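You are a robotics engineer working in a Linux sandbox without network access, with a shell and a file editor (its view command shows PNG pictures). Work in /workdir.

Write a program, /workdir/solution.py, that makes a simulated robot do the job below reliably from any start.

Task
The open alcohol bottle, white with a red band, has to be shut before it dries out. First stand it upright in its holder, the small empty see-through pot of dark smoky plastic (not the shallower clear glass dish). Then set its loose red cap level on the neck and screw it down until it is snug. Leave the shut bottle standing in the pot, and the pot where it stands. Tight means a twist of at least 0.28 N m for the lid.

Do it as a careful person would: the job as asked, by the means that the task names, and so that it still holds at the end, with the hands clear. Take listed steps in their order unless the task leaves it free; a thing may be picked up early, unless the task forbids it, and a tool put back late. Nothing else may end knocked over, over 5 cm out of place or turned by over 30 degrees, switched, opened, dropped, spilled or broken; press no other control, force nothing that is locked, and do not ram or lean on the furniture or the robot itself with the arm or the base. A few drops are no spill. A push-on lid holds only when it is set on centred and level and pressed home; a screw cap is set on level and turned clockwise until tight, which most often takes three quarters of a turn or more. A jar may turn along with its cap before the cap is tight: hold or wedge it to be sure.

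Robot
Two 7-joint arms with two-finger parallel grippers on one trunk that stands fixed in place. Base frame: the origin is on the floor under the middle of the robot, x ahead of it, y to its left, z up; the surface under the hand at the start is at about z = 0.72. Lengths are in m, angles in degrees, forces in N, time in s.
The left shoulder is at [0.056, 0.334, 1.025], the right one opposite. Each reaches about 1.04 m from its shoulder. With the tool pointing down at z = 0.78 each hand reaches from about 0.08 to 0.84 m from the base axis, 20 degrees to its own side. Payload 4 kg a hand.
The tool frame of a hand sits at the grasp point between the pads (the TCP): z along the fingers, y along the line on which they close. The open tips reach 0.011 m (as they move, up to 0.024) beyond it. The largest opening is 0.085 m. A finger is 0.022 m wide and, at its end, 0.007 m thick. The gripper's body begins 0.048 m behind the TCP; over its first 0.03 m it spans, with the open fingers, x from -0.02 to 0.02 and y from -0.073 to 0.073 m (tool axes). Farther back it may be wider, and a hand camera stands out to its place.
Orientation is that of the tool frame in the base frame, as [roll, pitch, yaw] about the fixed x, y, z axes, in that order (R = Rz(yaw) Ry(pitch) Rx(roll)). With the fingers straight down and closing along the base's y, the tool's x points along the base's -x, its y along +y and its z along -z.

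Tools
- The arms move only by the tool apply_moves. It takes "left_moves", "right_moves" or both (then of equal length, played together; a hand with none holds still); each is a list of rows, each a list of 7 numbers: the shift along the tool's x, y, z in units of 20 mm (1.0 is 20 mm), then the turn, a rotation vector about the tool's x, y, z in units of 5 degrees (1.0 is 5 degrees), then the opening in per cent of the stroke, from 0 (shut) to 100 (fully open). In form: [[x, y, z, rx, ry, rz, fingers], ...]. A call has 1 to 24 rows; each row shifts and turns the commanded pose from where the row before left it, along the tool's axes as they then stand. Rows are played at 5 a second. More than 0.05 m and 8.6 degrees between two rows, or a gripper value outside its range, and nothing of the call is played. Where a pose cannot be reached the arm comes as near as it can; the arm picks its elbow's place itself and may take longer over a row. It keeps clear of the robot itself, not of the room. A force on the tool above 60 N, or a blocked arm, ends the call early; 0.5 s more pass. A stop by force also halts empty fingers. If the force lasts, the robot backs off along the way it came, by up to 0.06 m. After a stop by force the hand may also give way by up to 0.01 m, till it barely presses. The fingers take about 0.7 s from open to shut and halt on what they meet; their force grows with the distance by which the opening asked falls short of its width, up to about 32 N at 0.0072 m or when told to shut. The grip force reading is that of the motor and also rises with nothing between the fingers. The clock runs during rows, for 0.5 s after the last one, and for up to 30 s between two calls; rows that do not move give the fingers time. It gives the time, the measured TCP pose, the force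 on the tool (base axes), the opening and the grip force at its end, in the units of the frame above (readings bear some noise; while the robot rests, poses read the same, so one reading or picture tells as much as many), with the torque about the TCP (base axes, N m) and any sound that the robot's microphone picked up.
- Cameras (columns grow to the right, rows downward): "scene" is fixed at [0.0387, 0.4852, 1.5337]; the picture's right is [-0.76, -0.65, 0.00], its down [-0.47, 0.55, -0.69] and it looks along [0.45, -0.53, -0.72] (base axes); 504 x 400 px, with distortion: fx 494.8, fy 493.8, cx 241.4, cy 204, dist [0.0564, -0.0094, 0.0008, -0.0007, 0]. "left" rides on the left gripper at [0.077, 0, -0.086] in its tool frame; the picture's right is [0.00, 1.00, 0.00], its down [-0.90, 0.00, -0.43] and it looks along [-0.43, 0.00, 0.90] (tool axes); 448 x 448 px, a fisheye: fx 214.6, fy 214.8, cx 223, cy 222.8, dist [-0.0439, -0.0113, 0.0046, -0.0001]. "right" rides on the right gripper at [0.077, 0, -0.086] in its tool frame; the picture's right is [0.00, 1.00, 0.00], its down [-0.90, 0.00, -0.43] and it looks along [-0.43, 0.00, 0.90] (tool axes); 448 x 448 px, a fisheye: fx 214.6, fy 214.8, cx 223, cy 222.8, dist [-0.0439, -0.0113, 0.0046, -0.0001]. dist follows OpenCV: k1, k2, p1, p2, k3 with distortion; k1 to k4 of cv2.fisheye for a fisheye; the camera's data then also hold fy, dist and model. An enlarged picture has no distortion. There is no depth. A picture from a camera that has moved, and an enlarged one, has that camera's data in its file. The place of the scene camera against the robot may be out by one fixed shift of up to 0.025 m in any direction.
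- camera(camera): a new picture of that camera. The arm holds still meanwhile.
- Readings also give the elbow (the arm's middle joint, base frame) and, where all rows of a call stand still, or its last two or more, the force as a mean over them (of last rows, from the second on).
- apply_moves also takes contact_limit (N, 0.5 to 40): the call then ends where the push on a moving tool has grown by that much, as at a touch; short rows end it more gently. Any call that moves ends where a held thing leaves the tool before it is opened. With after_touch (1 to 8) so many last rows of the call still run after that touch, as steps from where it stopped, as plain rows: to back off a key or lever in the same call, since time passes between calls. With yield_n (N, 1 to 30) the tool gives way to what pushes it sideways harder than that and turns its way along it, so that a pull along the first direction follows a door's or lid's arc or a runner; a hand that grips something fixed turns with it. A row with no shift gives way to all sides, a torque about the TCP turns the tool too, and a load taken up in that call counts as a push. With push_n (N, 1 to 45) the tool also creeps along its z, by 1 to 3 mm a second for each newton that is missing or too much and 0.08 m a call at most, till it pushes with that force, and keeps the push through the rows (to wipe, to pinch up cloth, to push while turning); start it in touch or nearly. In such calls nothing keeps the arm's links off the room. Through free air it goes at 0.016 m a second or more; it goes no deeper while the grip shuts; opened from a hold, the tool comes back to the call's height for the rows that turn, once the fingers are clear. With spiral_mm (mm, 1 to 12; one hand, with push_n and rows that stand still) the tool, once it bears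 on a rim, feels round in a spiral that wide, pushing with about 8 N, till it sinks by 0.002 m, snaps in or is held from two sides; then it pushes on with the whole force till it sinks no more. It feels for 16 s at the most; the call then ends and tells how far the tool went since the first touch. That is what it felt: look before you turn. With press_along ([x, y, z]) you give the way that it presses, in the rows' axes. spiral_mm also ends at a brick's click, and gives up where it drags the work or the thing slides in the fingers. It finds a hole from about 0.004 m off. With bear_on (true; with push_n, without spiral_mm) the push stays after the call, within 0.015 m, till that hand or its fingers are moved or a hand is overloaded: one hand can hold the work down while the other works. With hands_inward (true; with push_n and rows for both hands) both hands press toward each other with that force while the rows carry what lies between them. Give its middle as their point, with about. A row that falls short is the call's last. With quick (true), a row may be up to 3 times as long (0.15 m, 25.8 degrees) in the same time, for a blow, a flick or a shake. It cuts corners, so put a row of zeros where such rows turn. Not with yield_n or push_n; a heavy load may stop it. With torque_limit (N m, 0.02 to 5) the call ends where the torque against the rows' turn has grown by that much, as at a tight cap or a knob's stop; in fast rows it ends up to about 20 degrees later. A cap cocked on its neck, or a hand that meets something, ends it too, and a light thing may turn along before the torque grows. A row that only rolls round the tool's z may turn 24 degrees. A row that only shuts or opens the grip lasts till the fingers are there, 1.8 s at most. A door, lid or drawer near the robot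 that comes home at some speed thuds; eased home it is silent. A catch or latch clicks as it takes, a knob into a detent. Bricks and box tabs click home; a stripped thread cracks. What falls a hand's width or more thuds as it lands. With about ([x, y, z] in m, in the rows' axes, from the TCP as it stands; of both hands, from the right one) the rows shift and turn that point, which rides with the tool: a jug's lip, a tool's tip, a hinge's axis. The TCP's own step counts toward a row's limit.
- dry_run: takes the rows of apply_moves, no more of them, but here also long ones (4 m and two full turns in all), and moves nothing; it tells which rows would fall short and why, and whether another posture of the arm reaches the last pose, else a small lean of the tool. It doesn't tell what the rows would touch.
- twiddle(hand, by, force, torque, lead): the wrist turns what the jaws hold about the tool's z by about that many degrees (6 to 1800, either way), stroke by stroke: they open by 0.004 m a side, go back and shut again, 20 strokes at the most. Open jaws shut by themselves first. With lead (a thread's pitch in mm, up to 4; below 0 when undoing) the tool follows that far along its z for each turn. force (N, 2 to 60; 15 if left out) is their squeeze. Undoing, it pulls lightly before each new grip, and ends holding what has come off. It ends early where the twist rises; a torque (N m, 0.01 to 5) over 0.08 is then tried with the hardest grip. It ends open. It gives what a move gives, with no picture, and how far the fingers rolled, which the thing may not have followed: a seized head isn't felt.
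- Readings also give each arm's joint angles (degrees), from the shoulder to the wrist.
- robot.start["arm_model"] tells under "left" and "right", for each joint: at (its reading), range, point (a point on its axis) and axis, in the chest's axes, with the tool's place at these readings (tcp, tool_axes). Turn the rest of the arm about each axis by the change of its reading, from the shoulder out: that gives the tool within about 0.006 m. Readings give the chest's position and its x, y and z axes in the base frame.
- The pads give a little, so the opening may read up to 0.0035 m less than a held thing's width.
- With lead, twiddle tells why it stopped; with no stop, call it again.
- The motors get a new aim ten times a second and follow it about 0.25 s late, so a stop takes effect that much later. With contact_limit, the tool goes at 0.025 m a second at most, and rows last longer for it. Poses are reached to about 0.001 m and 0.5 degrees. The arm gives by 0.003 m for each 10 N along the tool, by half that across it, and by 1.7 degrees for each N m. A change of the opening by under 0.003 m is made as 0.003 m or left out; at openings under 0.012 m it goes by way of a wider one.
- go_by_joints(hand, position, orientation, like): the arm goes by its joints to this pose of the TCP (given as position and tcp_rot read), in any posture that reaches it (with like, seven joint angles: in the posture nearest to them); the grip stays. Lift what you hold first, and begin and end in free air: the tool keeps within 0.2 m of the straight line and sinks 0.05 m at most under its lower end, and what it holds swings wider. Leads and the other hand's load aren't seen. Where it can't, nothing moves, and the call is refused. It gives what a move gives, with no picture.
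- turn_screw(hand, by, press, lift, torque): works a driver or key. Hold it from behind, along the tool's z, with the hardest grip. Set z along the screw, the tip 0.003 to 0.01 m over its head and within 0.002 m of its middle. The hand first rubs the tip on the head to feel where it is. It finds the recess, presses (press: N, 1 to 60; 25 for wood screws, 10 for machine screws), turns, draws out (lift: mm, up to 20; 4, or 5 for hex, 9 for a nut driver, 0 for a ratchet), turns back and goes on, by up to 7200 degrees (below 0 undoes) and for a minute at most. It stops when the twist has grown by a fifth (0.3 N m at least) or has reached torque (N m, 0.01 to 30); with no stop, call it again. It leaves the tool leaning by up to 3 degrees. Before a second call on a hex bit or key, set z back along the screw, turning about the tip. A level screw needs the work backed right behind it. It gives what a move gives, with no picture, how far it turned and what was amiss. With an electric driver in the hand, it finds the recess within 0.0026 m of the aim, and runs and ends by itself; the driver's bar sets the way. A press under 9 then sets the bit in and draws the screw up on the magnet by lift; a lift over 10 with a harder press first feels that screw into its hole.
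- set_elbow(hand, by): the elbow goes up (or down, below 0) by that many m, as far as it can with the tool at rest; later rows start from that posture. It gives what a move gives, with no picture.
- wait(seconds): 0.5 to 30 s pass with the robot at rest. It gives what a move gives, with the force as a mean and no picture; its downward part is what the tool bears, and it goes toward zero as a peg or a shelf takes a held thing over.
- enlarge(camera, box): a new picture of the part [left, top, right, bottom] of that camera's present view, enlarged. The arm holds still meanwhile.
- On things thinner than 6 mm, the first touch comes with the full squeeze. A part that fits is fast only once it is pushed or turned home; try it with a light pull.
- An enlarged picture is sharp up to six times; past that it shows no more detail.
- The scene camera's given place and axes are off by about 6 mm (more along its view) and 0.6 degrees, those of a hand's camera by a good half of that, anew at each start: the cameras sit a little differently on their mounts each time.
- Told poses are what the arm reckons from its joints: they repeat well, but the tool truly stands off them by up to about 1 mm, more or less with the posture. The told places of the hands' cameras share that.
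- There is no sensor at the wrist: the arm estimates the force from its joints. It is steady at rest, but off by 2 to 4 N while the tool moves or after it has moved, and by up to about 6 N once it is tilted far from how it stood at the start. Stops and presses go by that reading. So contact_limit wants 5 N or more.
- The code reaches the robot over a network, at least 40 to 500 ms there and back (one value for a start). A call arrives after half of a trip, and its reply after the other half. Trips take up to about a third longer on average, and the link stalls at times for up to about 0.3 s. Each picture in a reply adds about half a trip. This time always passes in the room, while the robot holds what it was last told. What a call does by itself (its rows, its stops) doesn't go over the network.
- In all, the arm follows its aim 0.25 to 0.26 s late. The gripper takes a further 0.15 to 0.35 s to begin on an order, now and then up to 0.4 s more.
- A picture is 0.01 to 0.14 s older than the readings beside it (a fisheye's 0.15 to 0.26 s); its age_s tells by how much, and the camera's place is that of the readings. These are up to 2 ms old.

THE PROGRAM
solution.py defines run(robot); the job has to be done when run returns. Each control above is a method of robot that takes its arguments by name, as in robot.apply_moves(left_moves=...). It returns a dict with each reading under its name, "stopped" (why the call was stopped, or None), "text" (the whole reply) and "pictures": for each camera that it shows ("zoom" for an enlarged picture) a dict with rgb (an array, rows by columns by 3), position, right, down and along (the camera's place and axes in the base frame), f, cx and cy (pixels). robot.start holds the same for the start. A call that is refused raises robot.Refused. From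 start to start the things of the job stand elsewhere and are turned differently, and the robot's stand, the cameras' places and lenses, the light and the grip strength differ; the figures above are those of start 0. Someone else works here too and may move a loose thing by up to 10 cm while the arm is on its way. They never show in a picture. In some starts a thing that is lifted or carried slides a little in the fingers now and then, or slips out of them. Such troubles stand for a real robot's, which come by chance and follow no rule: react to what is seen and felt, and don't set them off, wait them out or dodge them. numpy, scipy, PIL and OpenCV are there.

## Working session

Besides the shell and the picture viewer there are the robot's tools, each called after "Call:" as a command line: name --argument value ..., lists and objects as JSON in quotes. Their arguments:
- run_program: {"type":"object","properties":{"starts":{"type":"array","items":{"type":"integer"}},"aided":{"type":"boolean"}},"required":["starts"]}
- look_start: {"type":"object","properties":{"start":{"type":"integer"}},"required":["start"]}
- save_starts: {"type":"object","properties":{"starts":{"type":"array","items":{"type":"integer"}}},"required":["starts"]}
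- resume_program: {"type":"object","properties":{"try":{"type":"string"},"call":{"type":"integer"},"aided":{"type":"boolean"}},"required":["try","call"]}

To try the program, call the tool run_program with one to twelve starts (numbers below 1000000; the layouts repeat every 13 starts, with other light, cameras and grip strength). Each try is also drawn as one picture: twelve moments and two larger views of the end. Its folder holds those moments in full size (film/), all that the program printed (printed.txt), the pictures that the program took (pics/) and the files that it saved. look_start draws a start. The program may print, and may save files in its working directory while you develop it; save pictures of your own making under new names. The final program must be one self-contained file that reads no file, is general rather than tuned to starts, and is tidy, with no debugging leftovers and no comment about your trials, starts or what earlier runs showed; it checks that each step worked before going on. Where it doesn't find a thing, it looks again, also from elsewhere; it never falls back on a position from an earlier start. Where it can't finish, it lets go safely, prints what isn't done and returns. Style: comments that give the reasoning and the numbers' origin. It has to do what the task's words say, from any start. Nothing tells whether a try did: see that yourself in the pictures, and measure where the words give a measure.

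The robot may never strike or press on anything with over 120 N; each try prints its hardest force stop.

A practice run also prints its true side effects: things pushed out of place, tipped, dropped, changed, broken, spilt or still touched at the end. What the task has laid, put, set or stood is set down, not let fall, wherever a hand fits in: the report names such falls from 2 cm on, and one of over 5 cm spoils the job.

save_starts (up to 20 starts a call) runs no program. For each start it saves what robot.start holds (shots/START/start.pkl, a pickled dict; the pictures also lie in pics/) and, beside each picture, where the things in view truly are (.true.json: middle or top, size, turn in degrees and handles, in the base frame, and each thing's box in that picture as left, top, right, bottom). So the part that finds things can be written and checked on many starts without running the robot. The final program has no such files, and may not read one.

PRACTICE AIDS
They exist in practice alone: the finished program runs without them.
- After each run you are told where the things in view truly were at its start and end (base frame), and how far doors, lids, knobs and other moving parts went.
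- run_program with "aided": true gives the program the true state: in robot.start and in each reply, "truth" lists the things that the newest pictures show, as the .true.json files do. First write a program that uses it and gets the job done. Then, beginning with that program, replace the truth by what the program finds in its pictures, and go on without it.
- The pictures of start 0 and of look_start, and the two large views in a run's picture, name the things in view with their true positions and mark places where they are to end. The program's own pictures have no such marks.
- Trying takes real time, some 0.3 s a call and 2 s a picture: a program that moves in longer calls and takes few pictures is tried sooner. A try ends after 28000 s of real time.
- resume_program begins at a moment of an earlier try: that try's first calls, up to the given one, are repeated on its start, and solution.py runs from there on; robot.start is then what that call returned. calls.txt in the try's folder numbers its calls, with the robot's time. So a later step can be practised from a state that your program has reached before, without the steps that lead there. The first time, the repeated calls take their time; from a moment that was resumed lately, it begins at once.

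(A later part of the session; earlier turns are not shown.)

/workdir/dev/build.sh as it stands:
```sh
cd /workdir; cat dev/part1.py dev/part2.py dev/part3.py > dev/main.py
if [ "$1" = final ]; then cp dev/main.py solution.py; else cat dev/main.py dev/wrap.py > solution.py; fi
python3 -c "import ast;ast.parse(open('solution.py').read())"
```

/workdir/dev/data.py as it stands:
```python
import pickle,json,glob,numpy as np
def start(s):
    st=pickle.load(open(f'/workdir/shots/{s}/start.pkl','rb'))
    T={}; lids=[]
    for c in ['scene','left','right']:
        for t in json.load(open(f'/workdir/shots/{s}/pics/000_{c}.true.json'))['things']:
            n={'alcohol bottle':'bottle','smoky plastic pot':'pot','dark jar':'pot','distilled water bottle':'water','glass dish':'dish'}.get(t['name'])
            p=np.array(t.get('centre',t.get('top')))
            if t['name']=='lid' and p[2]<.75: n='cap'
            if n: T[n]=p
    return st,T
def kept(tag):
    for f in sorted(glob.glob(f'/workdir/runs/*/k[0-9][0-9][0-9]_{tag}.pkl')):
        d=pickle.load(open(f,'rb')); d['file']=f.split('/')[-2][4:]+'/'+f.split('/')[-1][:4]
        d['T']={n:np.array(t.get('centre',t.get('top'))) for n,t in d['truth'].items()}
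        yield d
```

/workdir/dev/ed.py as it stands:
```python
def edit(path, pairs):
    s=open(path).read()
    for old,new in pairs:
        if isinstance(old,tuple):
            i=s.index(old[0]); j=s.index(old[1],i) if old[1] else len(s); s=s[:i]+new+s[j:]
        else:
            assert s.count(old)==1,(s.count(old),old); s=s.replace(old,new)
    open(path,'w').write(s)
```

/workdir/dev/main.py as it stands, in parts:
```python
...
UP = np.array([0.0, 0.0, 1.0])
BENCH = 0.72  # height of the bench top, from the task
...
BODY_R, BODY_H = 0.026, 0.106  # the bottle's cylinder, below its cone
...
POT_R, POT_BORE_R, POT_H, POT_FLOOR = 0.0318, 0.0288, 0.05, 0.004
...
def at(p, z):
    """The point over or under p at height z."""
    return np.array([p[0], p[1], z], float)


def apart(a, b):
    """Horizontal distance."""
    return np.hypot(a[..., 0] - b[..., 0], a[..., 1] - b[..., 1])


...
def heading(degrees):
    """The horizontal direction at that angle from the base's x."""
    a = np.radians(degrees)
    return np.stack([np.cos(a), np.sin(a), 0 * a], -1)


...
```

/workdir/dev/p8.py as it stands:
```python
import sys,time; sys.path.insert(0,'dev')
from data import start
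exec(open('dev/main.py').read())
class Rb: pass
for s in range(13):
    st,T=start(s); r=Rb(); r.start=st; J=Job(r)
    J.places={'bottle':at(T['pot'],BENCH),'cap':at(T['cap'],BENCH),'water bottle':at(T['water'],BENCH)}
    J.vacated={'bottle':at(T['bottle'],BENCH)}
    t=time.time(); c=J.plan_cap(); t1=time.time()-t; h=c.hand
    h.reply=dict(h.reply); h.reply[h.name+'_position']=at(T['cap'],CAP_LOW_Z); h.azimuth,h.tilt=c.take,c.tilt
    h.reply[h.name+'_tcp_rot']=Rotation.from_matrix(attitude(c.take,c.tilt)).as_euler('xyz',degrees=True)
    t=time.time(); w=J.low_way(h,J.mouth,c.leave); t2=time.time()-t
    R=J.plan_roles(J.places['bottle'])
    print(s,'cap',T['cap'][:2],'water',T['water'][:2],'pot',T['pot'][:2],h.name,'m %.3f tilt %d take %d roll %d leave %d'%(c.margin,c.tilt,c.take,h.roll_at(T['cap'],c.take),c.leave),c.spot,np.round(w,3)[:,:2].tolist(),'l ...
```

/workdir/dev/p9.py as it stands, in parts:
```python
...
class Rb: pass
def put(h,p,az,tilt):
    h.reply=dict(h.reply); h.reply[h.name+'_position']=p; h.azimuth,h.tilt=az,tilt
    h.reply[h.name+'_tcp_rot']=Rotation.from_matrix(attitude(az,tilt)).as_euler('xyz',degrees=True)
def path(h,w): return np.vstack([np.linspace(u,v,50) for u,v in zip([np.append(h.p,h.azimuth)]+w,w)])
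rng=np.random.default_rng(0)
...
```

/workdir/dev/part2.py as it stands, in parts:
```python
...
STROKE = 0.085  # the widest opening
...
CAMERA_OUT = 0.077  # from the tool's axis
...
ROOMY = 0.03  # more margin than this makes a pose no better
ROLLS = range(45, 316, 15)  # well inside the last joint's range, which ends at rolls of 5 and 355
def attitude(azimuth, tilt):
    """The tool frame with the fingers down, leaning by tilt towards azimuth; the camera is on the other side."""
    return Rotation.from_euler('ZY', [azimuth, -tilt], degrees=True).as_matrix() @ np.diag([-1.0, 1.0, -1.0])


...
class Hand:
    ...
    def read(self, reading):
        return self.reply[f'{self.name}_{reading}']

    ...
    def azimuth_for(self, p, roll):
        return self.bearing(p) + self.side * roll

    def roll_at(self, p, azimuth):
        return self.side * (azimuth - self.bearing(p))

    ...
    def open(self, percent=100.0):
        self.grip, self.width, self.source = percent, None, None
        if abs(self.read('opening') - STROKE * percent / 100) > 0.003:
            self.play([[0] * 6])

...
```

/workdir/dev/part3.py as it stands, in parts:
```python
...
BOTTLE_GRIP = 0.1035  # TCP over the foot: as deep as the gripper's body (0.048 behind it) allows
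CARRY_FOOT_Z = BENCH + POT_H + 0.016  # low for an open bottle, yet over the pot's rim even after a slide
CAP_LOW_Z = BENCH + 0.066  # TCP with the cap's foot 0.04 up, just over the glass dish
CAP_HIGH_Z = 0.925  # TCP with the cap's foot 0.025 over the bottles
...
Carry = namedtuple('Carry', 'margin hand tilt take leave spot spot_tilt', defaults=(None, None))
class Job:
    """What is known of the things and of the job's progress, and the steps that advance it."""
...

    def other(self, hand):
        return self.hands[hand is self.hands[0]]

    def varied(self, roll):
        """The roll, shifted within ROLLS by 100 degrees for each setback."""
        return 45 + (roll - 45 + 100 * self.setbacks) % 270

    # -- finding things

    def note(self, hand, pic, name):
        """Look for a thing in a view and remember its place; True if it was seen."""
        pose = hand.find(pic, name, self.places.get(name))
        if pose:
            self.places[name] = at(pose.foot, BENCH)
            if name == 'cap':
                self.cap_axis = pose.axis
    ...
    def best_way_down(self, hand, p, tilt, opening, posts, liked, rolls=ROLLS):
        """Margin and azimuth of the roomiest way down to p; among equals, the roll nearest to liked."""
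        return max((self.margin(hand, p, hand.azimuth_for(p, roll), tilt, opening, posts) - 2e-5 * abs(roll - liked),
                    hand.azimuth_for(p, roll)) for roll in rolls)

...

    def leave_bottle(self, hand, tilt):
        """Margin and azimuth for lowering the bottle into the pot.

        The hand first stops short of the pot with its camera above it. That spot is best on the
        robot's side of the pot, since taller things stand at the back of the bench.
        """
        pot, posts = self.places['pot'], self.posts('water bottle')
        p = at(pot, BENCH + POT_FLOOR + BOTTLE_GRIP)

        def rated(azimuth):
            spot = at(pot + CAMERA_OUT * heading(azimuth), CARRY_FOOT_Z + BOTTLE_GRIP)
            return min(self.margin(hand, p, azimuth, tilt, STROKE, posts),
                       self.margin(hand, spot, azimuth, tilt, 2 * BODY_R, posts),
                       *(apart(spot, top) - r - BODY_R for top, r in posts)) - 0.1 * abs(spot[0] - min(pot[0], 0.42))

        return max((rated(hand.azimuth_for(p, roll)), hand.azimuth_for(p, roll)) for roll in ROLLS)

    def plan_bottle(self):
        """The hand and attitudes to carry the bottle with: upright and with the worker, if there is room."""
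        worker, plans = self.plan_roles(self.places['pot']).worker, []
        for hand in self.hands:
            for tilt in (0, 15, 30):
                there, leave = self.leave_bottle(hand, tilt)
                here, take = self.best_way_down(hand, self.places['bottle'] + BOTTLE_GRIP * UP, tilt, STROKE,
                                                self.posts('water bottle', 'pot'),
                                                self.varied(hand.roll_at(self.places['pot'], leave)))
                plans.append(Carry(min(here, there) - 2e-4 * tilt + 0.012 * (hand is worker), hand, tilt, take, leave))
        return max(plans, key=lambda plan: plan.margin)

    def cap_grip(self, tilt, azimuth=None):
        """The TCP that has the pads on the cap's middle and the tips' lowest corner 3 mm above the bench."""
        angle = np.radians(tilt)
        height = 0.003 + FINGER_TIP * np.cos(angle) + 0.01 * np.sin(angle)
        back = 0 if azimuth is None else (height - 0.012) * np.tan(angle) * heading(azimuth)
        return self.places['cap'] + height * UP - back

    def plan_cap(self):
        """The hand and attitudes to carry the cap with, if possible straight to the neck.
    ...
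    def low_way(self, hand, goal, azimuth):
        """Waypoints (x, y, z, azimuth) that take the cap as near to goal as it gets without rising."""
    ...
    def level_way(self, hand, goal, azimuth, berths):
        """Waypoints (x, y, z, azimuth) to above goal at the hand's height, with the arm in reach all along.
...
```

```bash
cd /workdir; python3 - <<'E'
import sys; sys.path.insert(0,'dev')
from ed import edit
edit('dev/part3.py',[
(("    def leave_bottle(self, hand, tilt):","    def cap_grip("),'''    def leave_bottle(self, hand, tilt):
        """Margin and azimuth for lowering the bottle into the pot.

        The hand first stops short of the pot with its camera above it. That spot is best on the side
        that the bottle comes from, and on the bench's clear front strip, round x = 0.42.
        """
        bottle, pot, posts = self.places['bottle'], self.places['pot'], self.posts('water bottle')
        p = at(pot, BENCH + POT_FLOOR + BOTTLE_GRIP)

        def rated(azimuth):
            spot = at(pot + CAMERA_OUT * heading(azimuth), CARRY_FOOT_Z + BOTTLE_GRIP)
            margin = min(self.margin(hand, p, azimuth, tilt, STROKE, posts),
                         self.margin(hand, spot, azimuth, tilt, 2 * BODY_R, posts),
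                         *(apart(spot, top) - r - BODY_R for top, r in posts))
            return margin - 0.1 * abs(spot[0] - min(pot[0], 0.42)) - 0.03 * (apart(spot, bottle) - apart(pot, bottle))

        return max((rated(hand.azimuth_for(p, roll)), hand.azimuth_for(p, roll)) for roll in ROLLS)

    def plan_bottle(self):
        """The hand and attitudes to carry the bottle with: upright, near its shoulder and turning little, at best."""
        bottle, pot, plans = self.places['bottle'], self.places['pot'], []
        for hand in self.hands:
            for tilt in (0, 15, 30):
                there, leave = self.leave_bottle(hand, tilt)
                here, take = self.best_way_down(hand, bottle + BOTTLE_GRIP * UP, tilt, STROKE,
                                                self.posts('water bottle', 'pot'),
                                                self.varied(hand.roll_at(pot, leave)))
                bonus = 0.002 * (hand.mount is not None) - 2e-4 * tilt - 0.01 * apart(hand.shoulder, pot)
                plans.append(Carry(min(here, there) + bonus, hand, tilt, take, leave))
        return max(plans, key=lambda plan: plan.margin)

'''),
])
E
sh dev/build.sh; python3 dev/p9.py; python3 dev/p8.py | cut -c1-260
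```

```text
0 l0 m24 turn-1 L1 pot77 wat242 len97 ease86 | l0 m24 turn-105 L1 pot77 wat247 len91 ease86 | l0 m24 turn73 L1 pot77 wat242 len100 ease86 | l0 m24 turn-30 L1 pot77 wat245 len94 ease86
1 l0 m26 turn-2 L1 pot75 wat139 len148 ease108 | l0 m25 turn162 L1 pot76 wat141 len145 ease107 | l0 m25 turn72 L1 pot75 wat144 len150 ease107 | l0 m26 turn238 L1 pot76 wat140 len145 ease107
2 l30 m19 turn0 L1 pot77 wat173 len426 ease69 | l30 m19 turn240 L1 pot77 wat175 len429 ease13 | l30 m17 turn0 L1 pot76 wat171 len428 ease69 | l30 m19 turn0 L1 pot76 wat167 len424 ease68
3 l0 m26 turn35 L1 pot77 wat148 len216 ease97 | l0 m25 turn200 L1 pot77 wat141 len219 ease97 | l0 m26 turn109 L1 pot77 wat144 len212 ease96 | l0 m26 turn4 L1 pot77 wat145 len219 ease95
4 l0 m25 turn24 L1 pot77 wat257 len117 ease98 | l0 m25 turn190 L1 pot77 wat255 len120 ease98 | l0 m25 turn100 L1 pot76 wat260 len119 ease98 | l0 m25 turn264 L1 pot77 wat265 len121 ease98
5 l0 m25 turn59 L1 pot77 wat214 len414 ease90 | l0 m25 turn-45 L1 pot77 wat221 len428 ease88 | l0 m25 turn133 L1 pot77 wat218 len410 ease90 | l0 m25 turn30 L1 pot76 wat218 len434 ease87
6 l0 m25 turn21 L1 pot77 wat266 len100 ease86 | l0 m25 turn184 L1 pot77 wat266 len88 ease86 | l0 m25 turn94 L1 pot77 wat270 len85 ease86 | l0 m25 turn-9 L1 pot76 wat277 len92 ease86
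7 l0 m21 turn16 L1 pot76 wat119 len277 ease97 | l0 m21 turn-72 L1 pot76 wat127 len281 ease97 | l0 m22 turn105 L1 pot76 wat126 len278 ease96 | l0 m21 turn1 L1 pot77 wat127 len278 ease97
8 l0 m26 turn267 L1 pot76 wat142 len100 ease94 | l0 m26 turn163 L1 pot76 wat141 len91 ease95 | l0 m26 turn73 L1 pot76 wat149 len94 ease95 | l0 m26 turn237 L1 pot76 wat148 len98 ease94
9 l0 m25 turn72 L1 pot76 wat94 len224 ease98 | l0 m25 turn251 L2 pot77 wat87 len224 ease98 | l0 m25 turn71 L1 pot77 wat96 len225 ease97 | l0 m21 turn57 L2 pot76 wat92 len232 ease95
10 l0 m26 turn42 L1 pot77 wat225 len224 ease87 | l0 m26 turn208 L1 pot76 wat220 len230 ease88 | l0 m26 turn118 L1 pot77 wat223 len224 ease86 | l0 m26 turn13 L1 pot76 wat221 len225 ease88
11 r15 m20 turn-42 L1 pot77 wat102 len171 ease76 | l0 m21 turn190 L1 pot77 wat112 len168 ease64 | l0 m24 turn26 L1 pot77 wat104 len164 ease64 | l0 m25 turn219 L1 pot77 wat103 len171 ease64
12 l0 m26 turn23 L1 pot77 wat196 len181 ease94 | l0 m25 turn189 L1 pot77 wat194 len187 ease94 | l0 m25 turn99 L1 pot77 wat190 len185 ease93 | l0 m26 turn-4 L1 pot77 wat197 len190 ease92
-0.03568920679629917
0 cap [ 0.42 -0.17] water [ 0.484 -0.165] pot [0.463 0.009] left m 0.005 tilt 15 take 5 roll 60 leave 6 None [[0.377, -0.145], [0.422, -0.064]] left 0.084 | worker right -80 0.1 0.0
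1 cap [ 0.47 -0.07] water [ 0.568 -0.065] pot [0.397 0.134] left m 0.021 tilt 15 take 45 roll 90 leave 44 None [[0.47, -0.07], [0.43, 0.041]] left 0.099 | worker right -85 0.1 0.1
2 cap [ 0.47 -0.07] water [ 0.635 -0.115] pot [0.452 0.279] left m 0.030 tilt 0 take 135 roll 180 leave 141 None [[0.47, -0.07], [0.457, 0.178]] left 0.101 | worker left 65 0.1 0.1
3 cap [ 0.42 -0.12] water [ 0.524 -0.115] pot [0.439 0.247] left m 0.025 tilt 0 take 38 roll 90 leave 31 None [[0.42, -0.12], [0.434, 0.141]] left 0.106 | worker left 65 0.1 0.1
4 cap [ 0.42 -0.17] water [ 0.524 -0.165] pot [0.433 0.148] left m 0.025 tilt 0 take 50 roll 105 leave 48 None [[0.42, -0.17], [0.429, 0.051]] left 0.097 | worker right -80 0.1 0.1
5 cap [ 0.47 -0.12] water [ 0.598 -0.115] pot [0.476 0.381] left m 0.030 tilt 0 take 132 roll 180 leave 126 None [[0.47, -0.12], [0.475, 0.279]] left 0.102 | worker left 65 0.1 0.1
6 cap [ 0.42 -0.12] water [ 0.528 -0.115] pot [0.458 0.198] left m 0.028 tilt 0 take 38 roll 90 leave 41 None [[0.42, -0.12], [0.446, 0.101]] left 0.098 | worker left 70 0.1 0.1
7 cap [ 0.47 -0.07] water [ 0.635 -0.021] pot [0.532 0.334] left m 0.030 tilt 0 take 135 roll 180 leave 134 None [[0.47, -0.07], [0.516, 0.231]] left 0.104 | worker left 65 0.1 0.1
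8 cap [ 0.37 -0.07] water [ 0.471 -0.065] pot [0.321 0.132] left m 0.022 tilt 0 take 52 roll 105 leave 52 None [[0.37, -0.07], [0.345, 0.033]] left 0.102 | worker right -95 0.1 0.1
9 cap [ 0.42 -0.12] water [ 0.585 -0.065] pot [0.426 0.246] left m 0.030 tilt 0 take 128 roll 180 leave 121 None [[0.42, -0.12], [0.424, 0.147]] left 0.099 | worker left 65 0.1 0.1
10 cap [ 0.47 -0.07] water [ 0.549 -0.065] pot [0.412 0.433] left m 0.019 tilt 15 take 0 roll 45 leave 60 None [[0.47, -0.07], [0.425, 0.322]] left 0.112 | worker left 65 0.1 0.1
11 cap [ 0.47 -0.07] water [ 0.635 -0.094] pot [0.408 0.079] right m 0.030 tilt 0 take -147 roll 180 leave -145 None [[0.47, -0.07], [0.451, -0.025]] left 0.112 | worker right -85 0.1 0.1
12 cap [ 0.47 -0.17] water [ 0.635 -0.106] pot [0.45  0.277] left m 0.020 tilt 15 take 249 roll 300 leave 246 None [[0.513, -0.195], [0.468, 0.141]] left 0.137 | worker left 65 0.1 0.1
```

```bash
cd /workdir; python3 - <<'E'
import sys; sys.path.insert(0,'dev')
from ed import edit
edit('dev/part3.py',[
(("    def varied(self, roll):","    # -- finding things"),'''    def varied(self, roll):
        """The roll, shifted further with each setback and to either side in turn, within 30 to 330."""
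        shift = 50 * ((self.setbacks + 1) // 2) * (1 if self.setbacks % 2 else -1)
        return 30 + (roll + shift - 30) % 300

'''),
])
E
sh dev/build.sh; cat > dev/p10.py <<'E'
__name__='x'; exec(open('dev/p9.py').read())
bad=0;n=0
for s in range(13):
    st,T=start(s); r=Rb(); r.start=st; J=Job(r)
    for k in range(14):
        J.setbacks=int(rng.integers(1,5)); pot=at(T['pot'],BENCH); cap0=at(T['cap'],BENCH); w=at(T['water'],BENCH)
        while True:
            c=cap0+(pot-cap0)*rng.uniform(0,1.1)+rng.normal(0,.05,3)*[1,1,0]
            if apart(c,pot)>.048 and apart(c,w)>.042 and c[0]>.3: break
        J.places={'bottle':pot,'cap':c,'water bottle':w}; J.vacated={'bottle':at(T['bottle'],BENCH),'cap':cap0}
        J.cap_axis=[UP,UP,-UP,heading(rng.uniform(0,360))][k%4]
        p=J.plan_cap(); h=p.hand; m=p.margin+(ROOMY if p.spot is not None else 0)+5e-4*p.tilt
        goal=J.mouth if p.spot is None else p.spot
        put(h,at(c,CAP_LOW_Z),p.take,p.tilt); lw=J.low_way(h,goal,p.leave)
        e=lw[-1] if lw else np.append(h.p,h.azimuth)
        put(h,at(e,CAP_HIGH_Z),e[3],p.tilt); hw=J.level_way(h,goal,p.leave,{}); P=path(h,hw)
        ease=min(h.ease(q[:3],attitude(q[3],p.tilt)) for q in P); n+=1
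        if m<0.002 or ease<0.003: bad+=1; print(s,np.round(c[:2],3),'ax',np.round(J.cap_axis,1),'dpot %.3f dwat %.3f'%(apart(c,pot),apart(c,w)),h.name,p.tilt,'m %.3f ease %.3f'%(m,ease),p.spot is not None,len(lw),len(hw))
print(bad,n)
E
python3 dev/p10.py
```

```text
0 [0.54  0.018] ax [0.1 1.  0. ] dpot 0.077 dwat 0.192 right 0 m -0.011 ease 0.138 True 2 1
0 [ 0.428 -0.115] ax [ 1.  -0.3  0. ] dpot 0.129 dwat 0.075 right 0 m -0.013 ease 0.138 True 2 1
0 [ 0.531 -0.152] ax [0. 0. 1.] dpot 0.175 dwat 0.049 right 15 m -0.000 ease 0.065 False 2 1
1 [0.444 0.119] ax [0. 0. 1.] dpot 0.050 dwat 0.221 left 15 m 0.000 ease 0.111 False 2 1
2 [0.436 0.035] ax [-0.9 -0.4  0. ] dpot 0.245 dwat 0.249 left 0 m 0.027 ease -0.011 True 2 1
2 [0.525 0.215] ax [-1.   0.2  0. ] dpot 0.096 dwat 0.348 left 0 m -0.003 ease -0.011 True 0 1
2 [0.506 0.195] ax [-0. -0. -1.] dpot 0.100 dwat 0.336 left 30 m 0.030 ease -0.037 True 2 1
3 [0.392 0.274] ax [0. 0. 1.] dpot 0.055 dwat 0.411 right 15 m -0.003 ease 0.024 False 2 1
4 [ 0.526 -0.07 ] ax [-1.   0.1  0. ] dpot 0.237 dwat 0.095 right 0 m 0.000 ease 0.124 True 2 1
4 [0.463 0.048] ax [-0. -0. -1.] dpot 0.105 dwat 0.221 left 30 m 0.029 ease -0.066 True 2 1
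5 [0.531 0.237] ax [-0. -0. -1.] dpot 0.154 dwat 0.358 left 30 m 0.030 ease -0.059 True 2 1
5 [0.543 0.345] ax [-0.1  1.   0. ] dpot 0.076 dwat 0.463 left 0 m -0.001 ease 0.135 True 2 1
6 [0.53  0.087] ax [-0. -0. -1.] dpot 0.132 dwat 0.202 left 30 m 0.028 ease -0.055 True 2 1
6 [0.452 0.143] ax [0.7 0.7 0. ] dpot 0.055 dwat 0.269 left 0 m -0.020 ease 0.107 True 2 1
6 [0.444 0.101] ax [-0. -0. -1.] dpot 0.098 dwat 0.232 left 30 m 0.029 ease -0.049 True 2 1
8 [ 0.478 -0.014] ax [0.5 0.8 0. ] dpot 0.214 dwat 0.052 right 15 m -0.000 ease 0.126 True 2 1
9 [0.423 0.155] ax [-0.5  0.9  0. ] dpot 0.091 dwat 0.273 left 0 m -0.003 ease 0.096 True 2 1
9 [0.485 0.181] ax [-0.8  0.5  0. ] dpot 0.088 dwat 0.266 right 0 m -0.022 ease 0.147 True 2 1
10 [ 0.508 -0.055] ax [0. 0. 1.] dpot 0.497 dwat 0.043 left 15 m -0.007 ease 0.075 False 2 1
10 [0.395 0.386] ax [0. 0. 1.] dpot 0.050 dwat 0.476 left 15 m 0.001 ease 0.094 False 2 1
11 [0.402 0.003] ax [1.  0.1 0. ] dpot 0.076 dwat 0.252 right 0 m -0.014 ease 0.049 True 2 1
11 [ 0.396 -0.053] ax [-0. -0. -1.] dpot 0.132 dwat 0.242 left 30 m 0.029 ease -0.048 True 2 1
12 [0.46 0.15] ax [-0. -0. -1.] dpot 0.127 dwat 0.310 left 30 m 0.030 ease -0.096 True 2 1
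12 [0.442 0.208] ax [0.2 1.  0. ] dpot 0.069 dwat 0.369 right 0 m -0.028 ease 0.086 True 2 1
24 182
```

```bash
cd /workdir && cat dev/build.sh && sh dev/build.sh && wc -l dev/main.py && sed -n 1,420p dev/main.py
```

```text
cd /workdir; cat dev/part1.py dev/part2.py dev/part3.py > dev/main.py
if [ "$1" = final ]; then cp dev/main.py solution.py; else cat dev/main.py dev/wrap.py > solution.py; fi
python3 -c "import ast;ast.parse(open('solution.py').read())"
1239 dev/main.py
"""Stand the open alcohol bottle in its smoky pot, set its red cap on and screw it tight.

The bottle and then the cap are carried by whichever hand has the most room, and are steered into
place by sight. For the screwing, one hand, the holder, grips the bottle from the side so that it
cannot turn along, while the other, the worker, turns the cap from above. After any setback, and at
the end, a look at the bottle tells what is still to be done.

Things are found with the hand cameras: a colour template gives a rough place, and a fit of the
thing's edges in an enlarged picture confirms it and gives the exact one. Lengths are in m and angles
in degrees. A thing's place is that of its foot, the middle of its underside.
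"""
from collections import namedtuple
from itertools import takewhile

import cv2
import numpy as np
from scipy.spatial.transform import Rotation

UP = np.array([0.0, 0.0, 1.0])
BENCH = 0.72  # height of the bench top, from the task

# Sizes of the things, measured in close-up pictures; heights count from the thing's foot.
BODY_R, BODY_H = 0.026, 0.106  # the bottle's cylinder, below its cone
BAND = (0.0865, 0.0976)  # lower and upper edge of its coloured band
COLLAR_R, COLLAR_Z, COLLAR_HALF = 0.0149, 0.1313, 0.0009  # the coloured ring under the thread
NECK_R, MOUTH_Z = 0.012, 0.148
CAP_R, CAP_H = 0.015, 0.016
POT_R, POT_BORE_R, POT_H, POT_FLOOR = 0.0318, 0.0288, 0.05, 0.004
SIZES = {'bottle': (BODY_R, MOUTH_Z), 'water bottle': (BODY_R, MOUTH_Z + 0.008),
         'cap': (CAP_R, CAP_H), 'pot': (POT_R, POT_H)}

# The part of the bench that is searched, in cells of 4 mm: from its near edge to the hands' reach.
GRID = np.stack(np.meshgrid(np.arange(0.26, 0.76, 0.004), np.arange(-0.46, 0.62, 0.004), [BENCH],
                            indexing='ij'), -1)[:, :, 0]

Pose = namedtuple('Pose', 'foot axis')


class Trouble(Exception):
    """A step did not work; the message says what was seen or felt."""


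def at(p, z):
    """The point over or under p at height z."""
    return np.array([p[0], p[1], z], float)


def apart(a, b):
    """Horizontal distance."""
    return np.hypot(a[..., 0] - b[..., 0], a[..., 1] - b[..., 1])


def unit(v):
    return v / np.maximum(np.linalg.norm(v, axis=-1, keepdims=True), 1e-12)


def heading(degrees):
    """The horizontal direction at that angle from the base's x."""
    a = np.radians(degrees)
    return np.stack([np.cos(a), np.sin(a), 0 * a], -1)


def bearing_of(v):
    return np.degrees(np.arctan2(v[1], v[0]))


def lean(axis):
    return np.degrees(np.arccos(np.clip(axis[2], -1, 1)))


def frame_of(axis):
    """The shortest turn that takes the vertical to axis."""
    return Rotation.align_vectors([axis], [UP])[0]


# ---------------------------------------------------------------------------------------- seeing

def project(pic, points):
    """Pixels of base-frame points in a fisheye picture or in an enlarged (undistorted) one."""
    rel = points - pic['position']
    x, y, z = rel @ pic['right'], rel @ pic['down'], rel @ pic['along']
    if pic.get('model') == 'fisheye':
        r = np.maximum(np.hypot(x, y), 1e-9)
        angle = np.arctan2(r, z)
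        k = angle * np.polyval([*pic['dist'][::-1], 1], angle ** 2) / r
    else:
        k = 1 / np.maximum(z, 1e-6)
    uv = np.stack([pic['f'] * x * k + pic['cx'], pic.get('fy', pic['f']) * y * k + pic['cy']], -1)
    return np.where((z > 0)[..., None], np.clip(uv, -1e3, 1e4), -1e3)


def sample(pic, image, points, outside=0.0):
    """Values of an image at a two-dimensional array of base-frame points."""
    return cv2.remap(image.astype(np.float32, copy=False), project(pic, points).astype(np.float32), None,
                     cv2.INTER_LINEAR, borderValue=(outside,) * 3)


def ramp(value, zero, one):
    """A soft threshold, which goes from 0 to 1 as value goes from zero to one."""
    return np.clip((value - zero) / (one - zero), 0, 1).astype(np.float32)


def colour_maps(pic):
    """How red, blue, white and smoky each pixel is, from 0 to 1.

    Light and colour cast vary, so white and smoky are judged against the bench in the same picture.
    The pot is about as dark as the bench, but its ratio of red to green is 4 to 15 per cent higher.
    The constants added to pixel values keep the grain of dark pixels out of the ratios.
    """
    rgb = pic['rgb'].astype(np.float32)
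    bench = sample(pic, rgb, GRID[10:80]).reshape(-1, 3)  # x from 0.30 to 0.58, where it is mostly bare
    bench = bench[bench.min(1) > 20] + 8
    if not len(bench):
        bench = np.full((1, 3), 90.0)
    r, g, b = np.moveaxis(rgb, 2, 0)
    light = rgb.min(2) / np.median(bench)
    soft = cv2.GaussianBlur(rgb, (0, 0), 1.5) + 8
    warm, cool = (np.log(soft[..., c] / soft[..., 1] / np.median(bench[:, c] / bench[:, 1])) for c in (0, 2))
    return {'red': ramp((r - np.maximum(g, b)) / (r + 20), 0.1, 0.35),
            'blue': ramp((b - r) / (b + 20), 0.25, 0.5),
            'white': ramp(light, 0.7, 1.3) * ramp(np.ptp(rgb, axis=2) / (rgb.max(2) + 20), 0.35, 0.2),
            'smoky': ramp(warm, 0.01, 0.04) * ramp(warm, 0.25, 0.18) * ramp(np.abs(cool), 0.1, 0.06)
            * ramp(light, 1.6, 1.2)}


def arc(radius, heights, degrees):
    """Points round a thing's axis as (towards the camera, across, up)."""
    return [radius * heading(a) + z * UP for z in heights for a in degrees]


def template(name):
    """Groups of points on and round a thing: (colour, whether it must or must not be there, points)."""
    front, behind = (-50, -25, 0, 25, 50), (90, 135, 180, 225, 270)
    if name.endswith('bottle'):
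        # From steeply above the band is a thin line, but then the collar shows in full.
        return [('red' if name == 'bottle' else 'blue', True,
                 arc(BODY_R, (0.09, 0.094), front) + arc(0.0135, (COLLAR_Z,), front)),
                ('white', True, arc(BODY_R, (0.06, 0.074), front)),
                ('white', True, arc(0.02, (0.116,), front))]
    colour = 'red' if name == 'cap' else 'smoky'
    r, h = SIZES[name]
    return [(colour, True, arc(0.75 * r, (h,), behind) + arc(0.75 * r, (0,), front)
             + arc(0.4 * r, (h / 2,), range(0, 360, 45))),
            (colour, False, arc(1.4 * r, (h,), behind) + arc(1.4 * r, (0,), (-90, -45, 0, 45, 90)))]


def candidates(pic, name, near=None):
    """Up to three places on the bench where the thing may stand, the likeliest first."""
    maps = colour_maps(pic)
    toward = unit((pic['position'] - GRID) * [1, 1, 0])
    across = np.cross(UP, toward)
    score = 1.0
    for colour, wanted, points in template(name):
        share = np.mean([sample(pic, maps[colour], GRID + u * toward + v * across + z * UP)
                         for u, v, z in points], 0)
        score = score * (share if wanted else (1 - share) ** 2)
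    rank = cv2.GaussianBlur(score, (0, 0), 1) * (score > 0.08)  # a low bar, as the fit weeds out false ones
    if near is not None:
        rank = rank * (1 + (apart(GRID, near) < 0.02))
    places = []
    while len(places) < 3 and rank.max() > 0:
        places.append(GRID[np.unravel_index(rank.argmax(), rank.shape)])
        rank = rank * (apart(GRID, places[-1]) > 0.04)
    return places


def outline(name, eye, held):
    """Edges of the cap or a bottle as seen from eye, in the thing's own frame.

    Returns points, their normals (square to the line of sight, leading out of the colour) and
    which of them are edges of the white body against the darker bench rather than of the colour.
    The bottle's lower part counts only while it is held, as the pot may hide it otherwise. The
    sides of a held cap do not count: the pads shade and mirror them.
    """
    radial = heading(np.arange(0, 360, 5.0))

    def ring(radius, z, way, rounding=0.0):
        """The upper (way 1) or lower (-1) contour of a rounded rim or, unrounded, a painted edge."""
        p = (radius - rounding) * radial + z * UP
        ray = unit(p - eye)
        n = unit(np.cross(np.cross(UP, radial), ray))
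        n *= np.sign(n[:, 2:]) * way
        shows = (n * radial).sum(1) > 0 if rounding else (radial * ray).sum(1) < -0.25
        return (p + rounding * n)[shows], n[shows]

    def flanks(radius, low, high):
        spread = np.degrees(np.arccos(min(radius / np.hypot(*eye[:2]), 1)))
        n = np.repeat(heading(bearing_of(eye) + np.array([spread, -spread])), 12, 0)
        return radius * n + np.tile(np.linspace(low, high, 12), 2)[:, None] * UP, n

    white = []
    if name == 'cap':
        coloured = [ring(CAP_R, CAP_H - 0.0012, 1, 0.0012), ring(CAP_R, 0.0012, -1, 0.0012),
                    flanks(CAP_R, 0.002, CAP_H - 0.002)]
    else:
        coloured = [ring(BODY_R, BAND[0], -1), ring(BODY_R, BAND[1], 1), ring(NECK_R, COLLAR_Z + COLLAR_HALF, 1),
                    ring(COLLAR_R, COLLAR_Z, -1, COLLAR_HALF), ring(COLLAR_R, COLLAR_Z, 1, COLLAR_HALF)]
        white = ([ring(BODY_R, 0.003, -1, 0.003), flanks(BODY_R, 0.006, 0.08)] if held
                 else [flanks(BODY_R, 0.06, 0.084)])
    points, normals = (np.vstack(parts) for parts in zip(*coloured, *white))
    is_white = np.arange(len(points)) >= sum(len(p) for p, _ in coloured)
    if name == 'cap':
        seen = np.abs(points @ unit(np.cross(UP, eye))) < (0.75 * CAP_R if held else np.inf)
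    else:  # follow each line of sight and drop the points that the bottle itself hides
        path = points[:, None] + unit(eye - points)[:, None] * np.arange(0.002, 0.06, 0.002)[:, None]
        solid = np.interp(path[..., 2], (0.003, BODY_H, 0.128, MOUTH_Z), (BODY_R, BODY_R, NECK_R, NECK_R), 0, 0)
        seen = (np.hypot(path[..., 0], path[..., 1]) > solid - 0.0005).all(1)
    return points[seen], normals[seen], is_white[seen]


def steepest_fall(lines):
    """For rows of 49 values: where each falls most steeply (-1 to 1 over its middle 33), and how far."""
    k = np.arange(-8, 9)
    kernel = -k * np.exp(-k * k / 24)
    fall = np.lib.stride_tricks.sliding_window_view(np.nan_to_num(lines), 17, 1) @ kernel / kernel[:8].sum()
    i = fall[:, 1:-1].argmax(1) + 1
    before, peak, after = (fall[np.arange(len(i)), i + j] for j in (-1, 0, 1))
    between = np.clip((after - before) / np.maximum(2 * (2 * peak - before - after), 1e-6), -0.5, 0.5)
    return (i + between) / 16 - 1, peak * (peak >= np.maximum(before, after))


def fit_edges(pic, name, guess, held=False, aside=0.02, height=0.005, tilt=0.2, reach=0.008, share=0.4):
    """The pose of the cap or a bottle near guess, or None if its edges are not there.

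    Each model edge looks along its normal for the real one, in a window that narrows from reach to
    1 mm, and the pose follows by least squares that give stray edges little weight. aside, height
    and tilt are the standard deviations of the guess. The given share of the coloured edges has to
    agree; where fingers are about, they may hide half of them.
    """
    r, g, b = np.moveaxis(pic['rgb'].astype(np.float32), 2, 0)
    colour = b - (r + g) / 2 if name == 'water bottle' else r - (g + b) / 2
    pivot = UP * (CAP_H / 2 if name == 'cap' else COLLAR_Z)
    frame = frame_of(guess.axis)
    centre = guess.foot + frame.apply(pivot)
    prior = np.diag(np.array([aside, aside, height, np.radians(tilt), np.radians(tilt)]) ** -2.0)
    state = np.zeros(5)  # the shift of the pivot, and the turn about the thing's own x and y
    for window in np.geomspace(reach, 0.001, 7).tolist() + [0.001]:
        R = (frame * Rotation.from_rotvec([*state[3:], 0])).as_matrix()
        p, n, is_white = outline(name, R.T @ (pic['position'] - centre - state[:3]) + pivot, held)
        probes = (p - pivot)[:, None] + n[:, None] * np.linspace(-1.5, 1.5, 49)[:, None] * window
        probes = centre + state[:3] + probes @ R.T
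        lines = np.where(is_white[:, None], sample(pic, g, probes, np.nan), sample(pic, colour, probes, np.nan))
        offset, fall = steepest_fall(lines)
        in_view = np.isfinite(lines).all(1)
        found = in_view & (fall > 10)  # grey levels; well above the pictures' grain
        J, step = np.hstack([n @ R.T, np.cross(p - pivot, n)[:, :2]]), np.zeros(5)
        for spread in (1, 0.5, 0.25, 0.15):
            w = found / (1 + ((offset - J @ step / window) / spread) ** 2) ** 2 / (0.5 * window) ** 2
            step = np.linalg.solve(J.T @ (w[:, None] * J) + prior, J.T @ (w * offset * window) - prior @ state)
        state += step
    agrees = found & ~is_white & (np.abs(offset * window - J @ step) < 0.0004)
    if agrees.sum() < share * max((in_view & ~is_white).sum(), 40):
        return None
    axis = (frame * Rotation.from_rotvec([*state[3:], 0])).apply(UP)
    return Pose(centre + state[:3] - pivot[2] * axis, axis)


def fit_loose_cap(pic, place):
    """The cap near place, which may have fallen over: the point under its middle, and its axis; or None.

    The axis runs from the open end to the top, and the end that faces the camera tells which is which.
    The right outline agrees along 0.95 of its length or more, a wrong one along 0.75 at most.
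    """
    for axis in [UP, *heading(np.arange(0, 180, 30.0))]:
        height = CAP_H / 2 if axis[2] else CAP_R
        cap = fit_edges(pic, 'cap', Pose(place + height * UP - CAP_H / 2 * axis, axis),
                        tilt=0.2 if axis[2] else 20, share=0.85)
        if cap and abs(cap.axis[2] - axis[2]) < 0.15:
            # Against its 2 mm wide rim the open end's middle reads 0.7, the closed end's 0.95 or more.
            middle = cap.foot + CAP_H / 2 * cap.axis
            face = cap.axis * np.sign(cap.axis @ (pic['position'] - middle))
            rings = [arc(radius, [CAP_H / 2], range(0, 360, 10)) for radius in (0.011, 0.0137)]
            inside, rim = sample(pic, pic['rgb'][..., 0], middle + rings @ frame_of(face).as_matrix().T) + 10
            return Pose(middle - height * UP, -face if np.median(inside / rim) < 0.83 else face)
    return None


def fit_pot(pic, foot):
    """The pot's pose near foot, or None if its rim is not there.

    The rim shows as two circles, lighter or darker than what lies behind, so only the direction of
    the edges is counted; the straight grain of the bench then cancels out round a circle. The size
    of the best circles gives the distance. The glass dish is a sixth wider and cannot pass.
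    """
    half, margin = 216, 76  # in cells of 0.25 mm: the pot may stand up to 19 mm from foot
    cells = np.arange(-half, half + 1) * 0.00025
    plane = np.stack(np.meshgrid(cells, cells, [POT_H], indexing='ij'), -1)[:, :, 0]
    grey = cv2.GaussianBlur(np.log(sample(pic, pic['rgb'].mean(2), foot + plane, np.nan) + 10), (0, 0), 1)
    slope = np.nan_to_num(cv2.Sobel(grey, -1, 0, 1) + 1j * cv2.Sobel(grey, -1, 1, 0)) / 8
    direction = slope ** 2 / (np.abs(slope) ** 2 + 0.006 ** 2)  # slopes under 0.6 per cent a cell are grain
    spokes = (plane[..., 0] + 1j * plane[..., 1])[margin:-margin, margin:-margin]
    results = []
    for scale in np.linspace(0.96, 1.04, 17):
        rings = sum(np.exp(-0.5 * ((np.abs(spokes) - scale * r) / 0.0003) ** 2) for r in (POT_R, POT_BORE_R))
        kernel = rings / rings.sum() * np.exp(2j * np.angle(spokes))
        score = sum(cv2.matchTemplate(part(direction).astype(np.float32), part(kernel).astype(np.float32),
                                      cv2.TM_CCORR) for part in (np.real, np.imag))
        i, j = np.unravel_index(score.argmax(), score.shape)
        rim = pic['position'] + (foot + plane[i + half - margin, j + half - margin] - pic['position']) / scale
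        results.append((score[i, j], rim))
    score, rim = max(results, key=lambda result: result[0])
    return Pose(rim - POT_H * UP, UP) if score > 0.4 else None  # a rim scores 0.5 to 0.75, bare bench 0.1


def behind_smoke(pic, foot):
    """Whether the bottle, seen at a slant, stands in the pot, whose wall darkens its lower part.

    Against the part above the rim, that part reads about 0.5 in the pot and 0.9 outside it. The
    lowest 22 mm are left out, because the alcohol darkens them anyway.
    """
    toward = unit((pic['position'] - foot) * [1, 1, 0])
    frame = np.array([toward, np.cross(UP, toward), UP])
    low, high = (np.median(sample(pic, pic['rgb'].mean(2), foot + [arc(BODY_R, z, range(-40, 41, 8))] @ frame))
                 for z in ((0.026, 0.029, 0.032), (0.056, 0.062, 0.068)))
    return low < 0.7 * high


# ------------------------------------------------------------------------------------------ arms

# From the arm model: shoulder to elbow, elbow to wrist, wrist to TCP.
UPPER_ARM, FOREARM, WRIST_TO_TCP = 0.4208, 0.3143, 0.3093
STROKE = 0.085  # the widest opening
TRAVEL_Z = 0.99  # a move by joints may sink 0.05, which leaves the finger tips above the bottles
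LOOK_Z = 0.92  # the open finger tips are then 0.03 above a shut bottle
CAMERA_OUT = 0.077  # from the tool's axis
FINGER_TIP = 0.023  # beyond the TCP when shut on the cap
SIDE_TILT = -87  # nearly level, camera on top; the wrist stays clear of low things behind the hand
SIDE_GRIP_Z = BENCH + 0.078  # between the pot's rim and the cone; the camera is then level with the mouth
ROOMY = 0.03  # more margin than this makes a pose no better
ROLLS = range(45, 316, 15)  # well inside the last joint's range, which ends at rolls of 5 and 355


def attitude(azimuth, tilt):
    """The tool frame with the fingers down, leaning by tilt towards azimuth; the camera is on the other side."""
    return Rotation.from_euler('ZY', [azimuth, -tilt], degrees=True).as_matrix() @ np.diag([-1.0, 1.0, -1.0])


def angle_between(A, B):
    return np.degrees(Rotation.from_matrix(A.T @ B).magnitude())


def hand_balls(opening):
    """Balls (x, y, z, radius) in the tool frame that enclose fingers, body, wrist and camera."""
    w = opening / 2
    finger = ((w + 0.003, 0.01, 0.012), (w + 0.005, -0.012, 0.014), (0.6 * w + 0.028, -0.04, 0.021),
              (0.6 * w + 0.022, -0.07, 0.023))
    return np.array([(0, side * y, z, r) for side in (-1, 1) for y, z, r in finger]
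                    + [(0, 0, -0.072, 0.024), (0, 0, -0.11, 0.056), (0, 0, -0.145, 0.052)]
                    + [(0, 0, -z, 0.048) for z in (0.18, 0.22, 0.26, 0.31)]
                    + [(0.08, 0, -0.098, 0.026), (0.05, 0, -0.125, 0.02), (0.06, 0.025, -0.18, 0.032),
                       (0.06, -0.025, -0.18, 0.032)])


def clearance(p, R, opening, posts):
    """The least distance between the hand and upright posts, given as (top's middle, radius)."""
    balls = hand_balls(opening)
    c = p + balls[:, :3] @ R.T
    return min([(np.hypot(np.maximum(apart(c, top) - r, 0), np.maximum(c[:, 2] - top[2], 0)) - balls[:, 3]).min()
                for top, r in posts], default=1.0)


class Hand:
    """One arm with its gripper and camera.

    The azimuth is kept unwrapped, as the bearing from the shoulder plus a roll between 0 and 360.
    With the elbow up, the last joint then reads about 180 minus the roll, so a move that passes
    from one azimuth to another never meets that joint's end.
    """

    def __init__(self, robot, name):
        self.robot, self.name, self.reply = robot, name, robot.start
        self.side = 1 if name == 'left' else -1
        self.shoulder = np.array([0.06, 0.335 * self.side, 1.025])
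        self.azimuth, self.tilt = self.measured_attitude(self.azimuth_for(self.p, 180))
        self.grip = float(np.clip(self.read('opening') / STROKE * 100, 0, 100))
        self.width = None  # the opening on what the fingers hold
        self.source = None  # that thing's name and how it was taken: TCP, azimuth, tilt
        self.mount = None  # how far the camera sits from its told place, in tool axes
        self.parked = False

    def call(self, control, **arguments):
        self.reply = getattr(self.robot, control)(**arguments)
        return self.reply['stopped']

    def read(self, reading):
        return self.reply[f'{self.name}_{reading}']

    @property
    def p(self):
        return np.array(self.read('position'), float)

    @property
    def R(self):
        return Rotation.from_euler('xyz', self.read('tcp_rot'), degrees=True).as_matrix()

    def measured_attitude(self, near):
        """Azimuth and tilt as read, with the azimuth unwrapped to lie closest to near."""
        R = self.R
        azimuth = near + (np.degrees(np.arctan2(-R[0, 1], R[1, 1])) - near + 180) % 360 - 180
        return azimuth, np.degrees(np.arctan2(R[:, 2] @ heading(azimuth), -R[2, 2]))

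    def bearing(self, p):
        return bearing_of(p - self.shoulder)

    def azimuth_for(self, p, roll):
        return self.bearing(p) + self.side * roll

    def roll_at(self, p, azimuth):
        return self.side * (azimuth - self.bearing(p))

    def ease(self, p, R):
        """The margin, as a length, by which the arm reaches a pose with its elbow up.

        The elbow's range keeps the wrist 0.29 to 0.71 from the shoulder, and the wrist bends by 117
        degrees at most. With the wrist straight, or close under the shoulder, joints would swing fast.
        """
        to_wrist = p - WRIST_TO_TCP * R[:, 2] - self.shoulder
        d, along = np.linalg.norm(to_wrist), unit(to_wrist)
        a = np.clip((UPPER_ARM ** 2 - FOREARM ** 2 + d * d) / (2 * d), 0, UPPER_ARM)
        to_elbow = a * along + np.sqrt(UPPER_ARM ** 2 - a * a) * unit(UP - along[2] * along)
```

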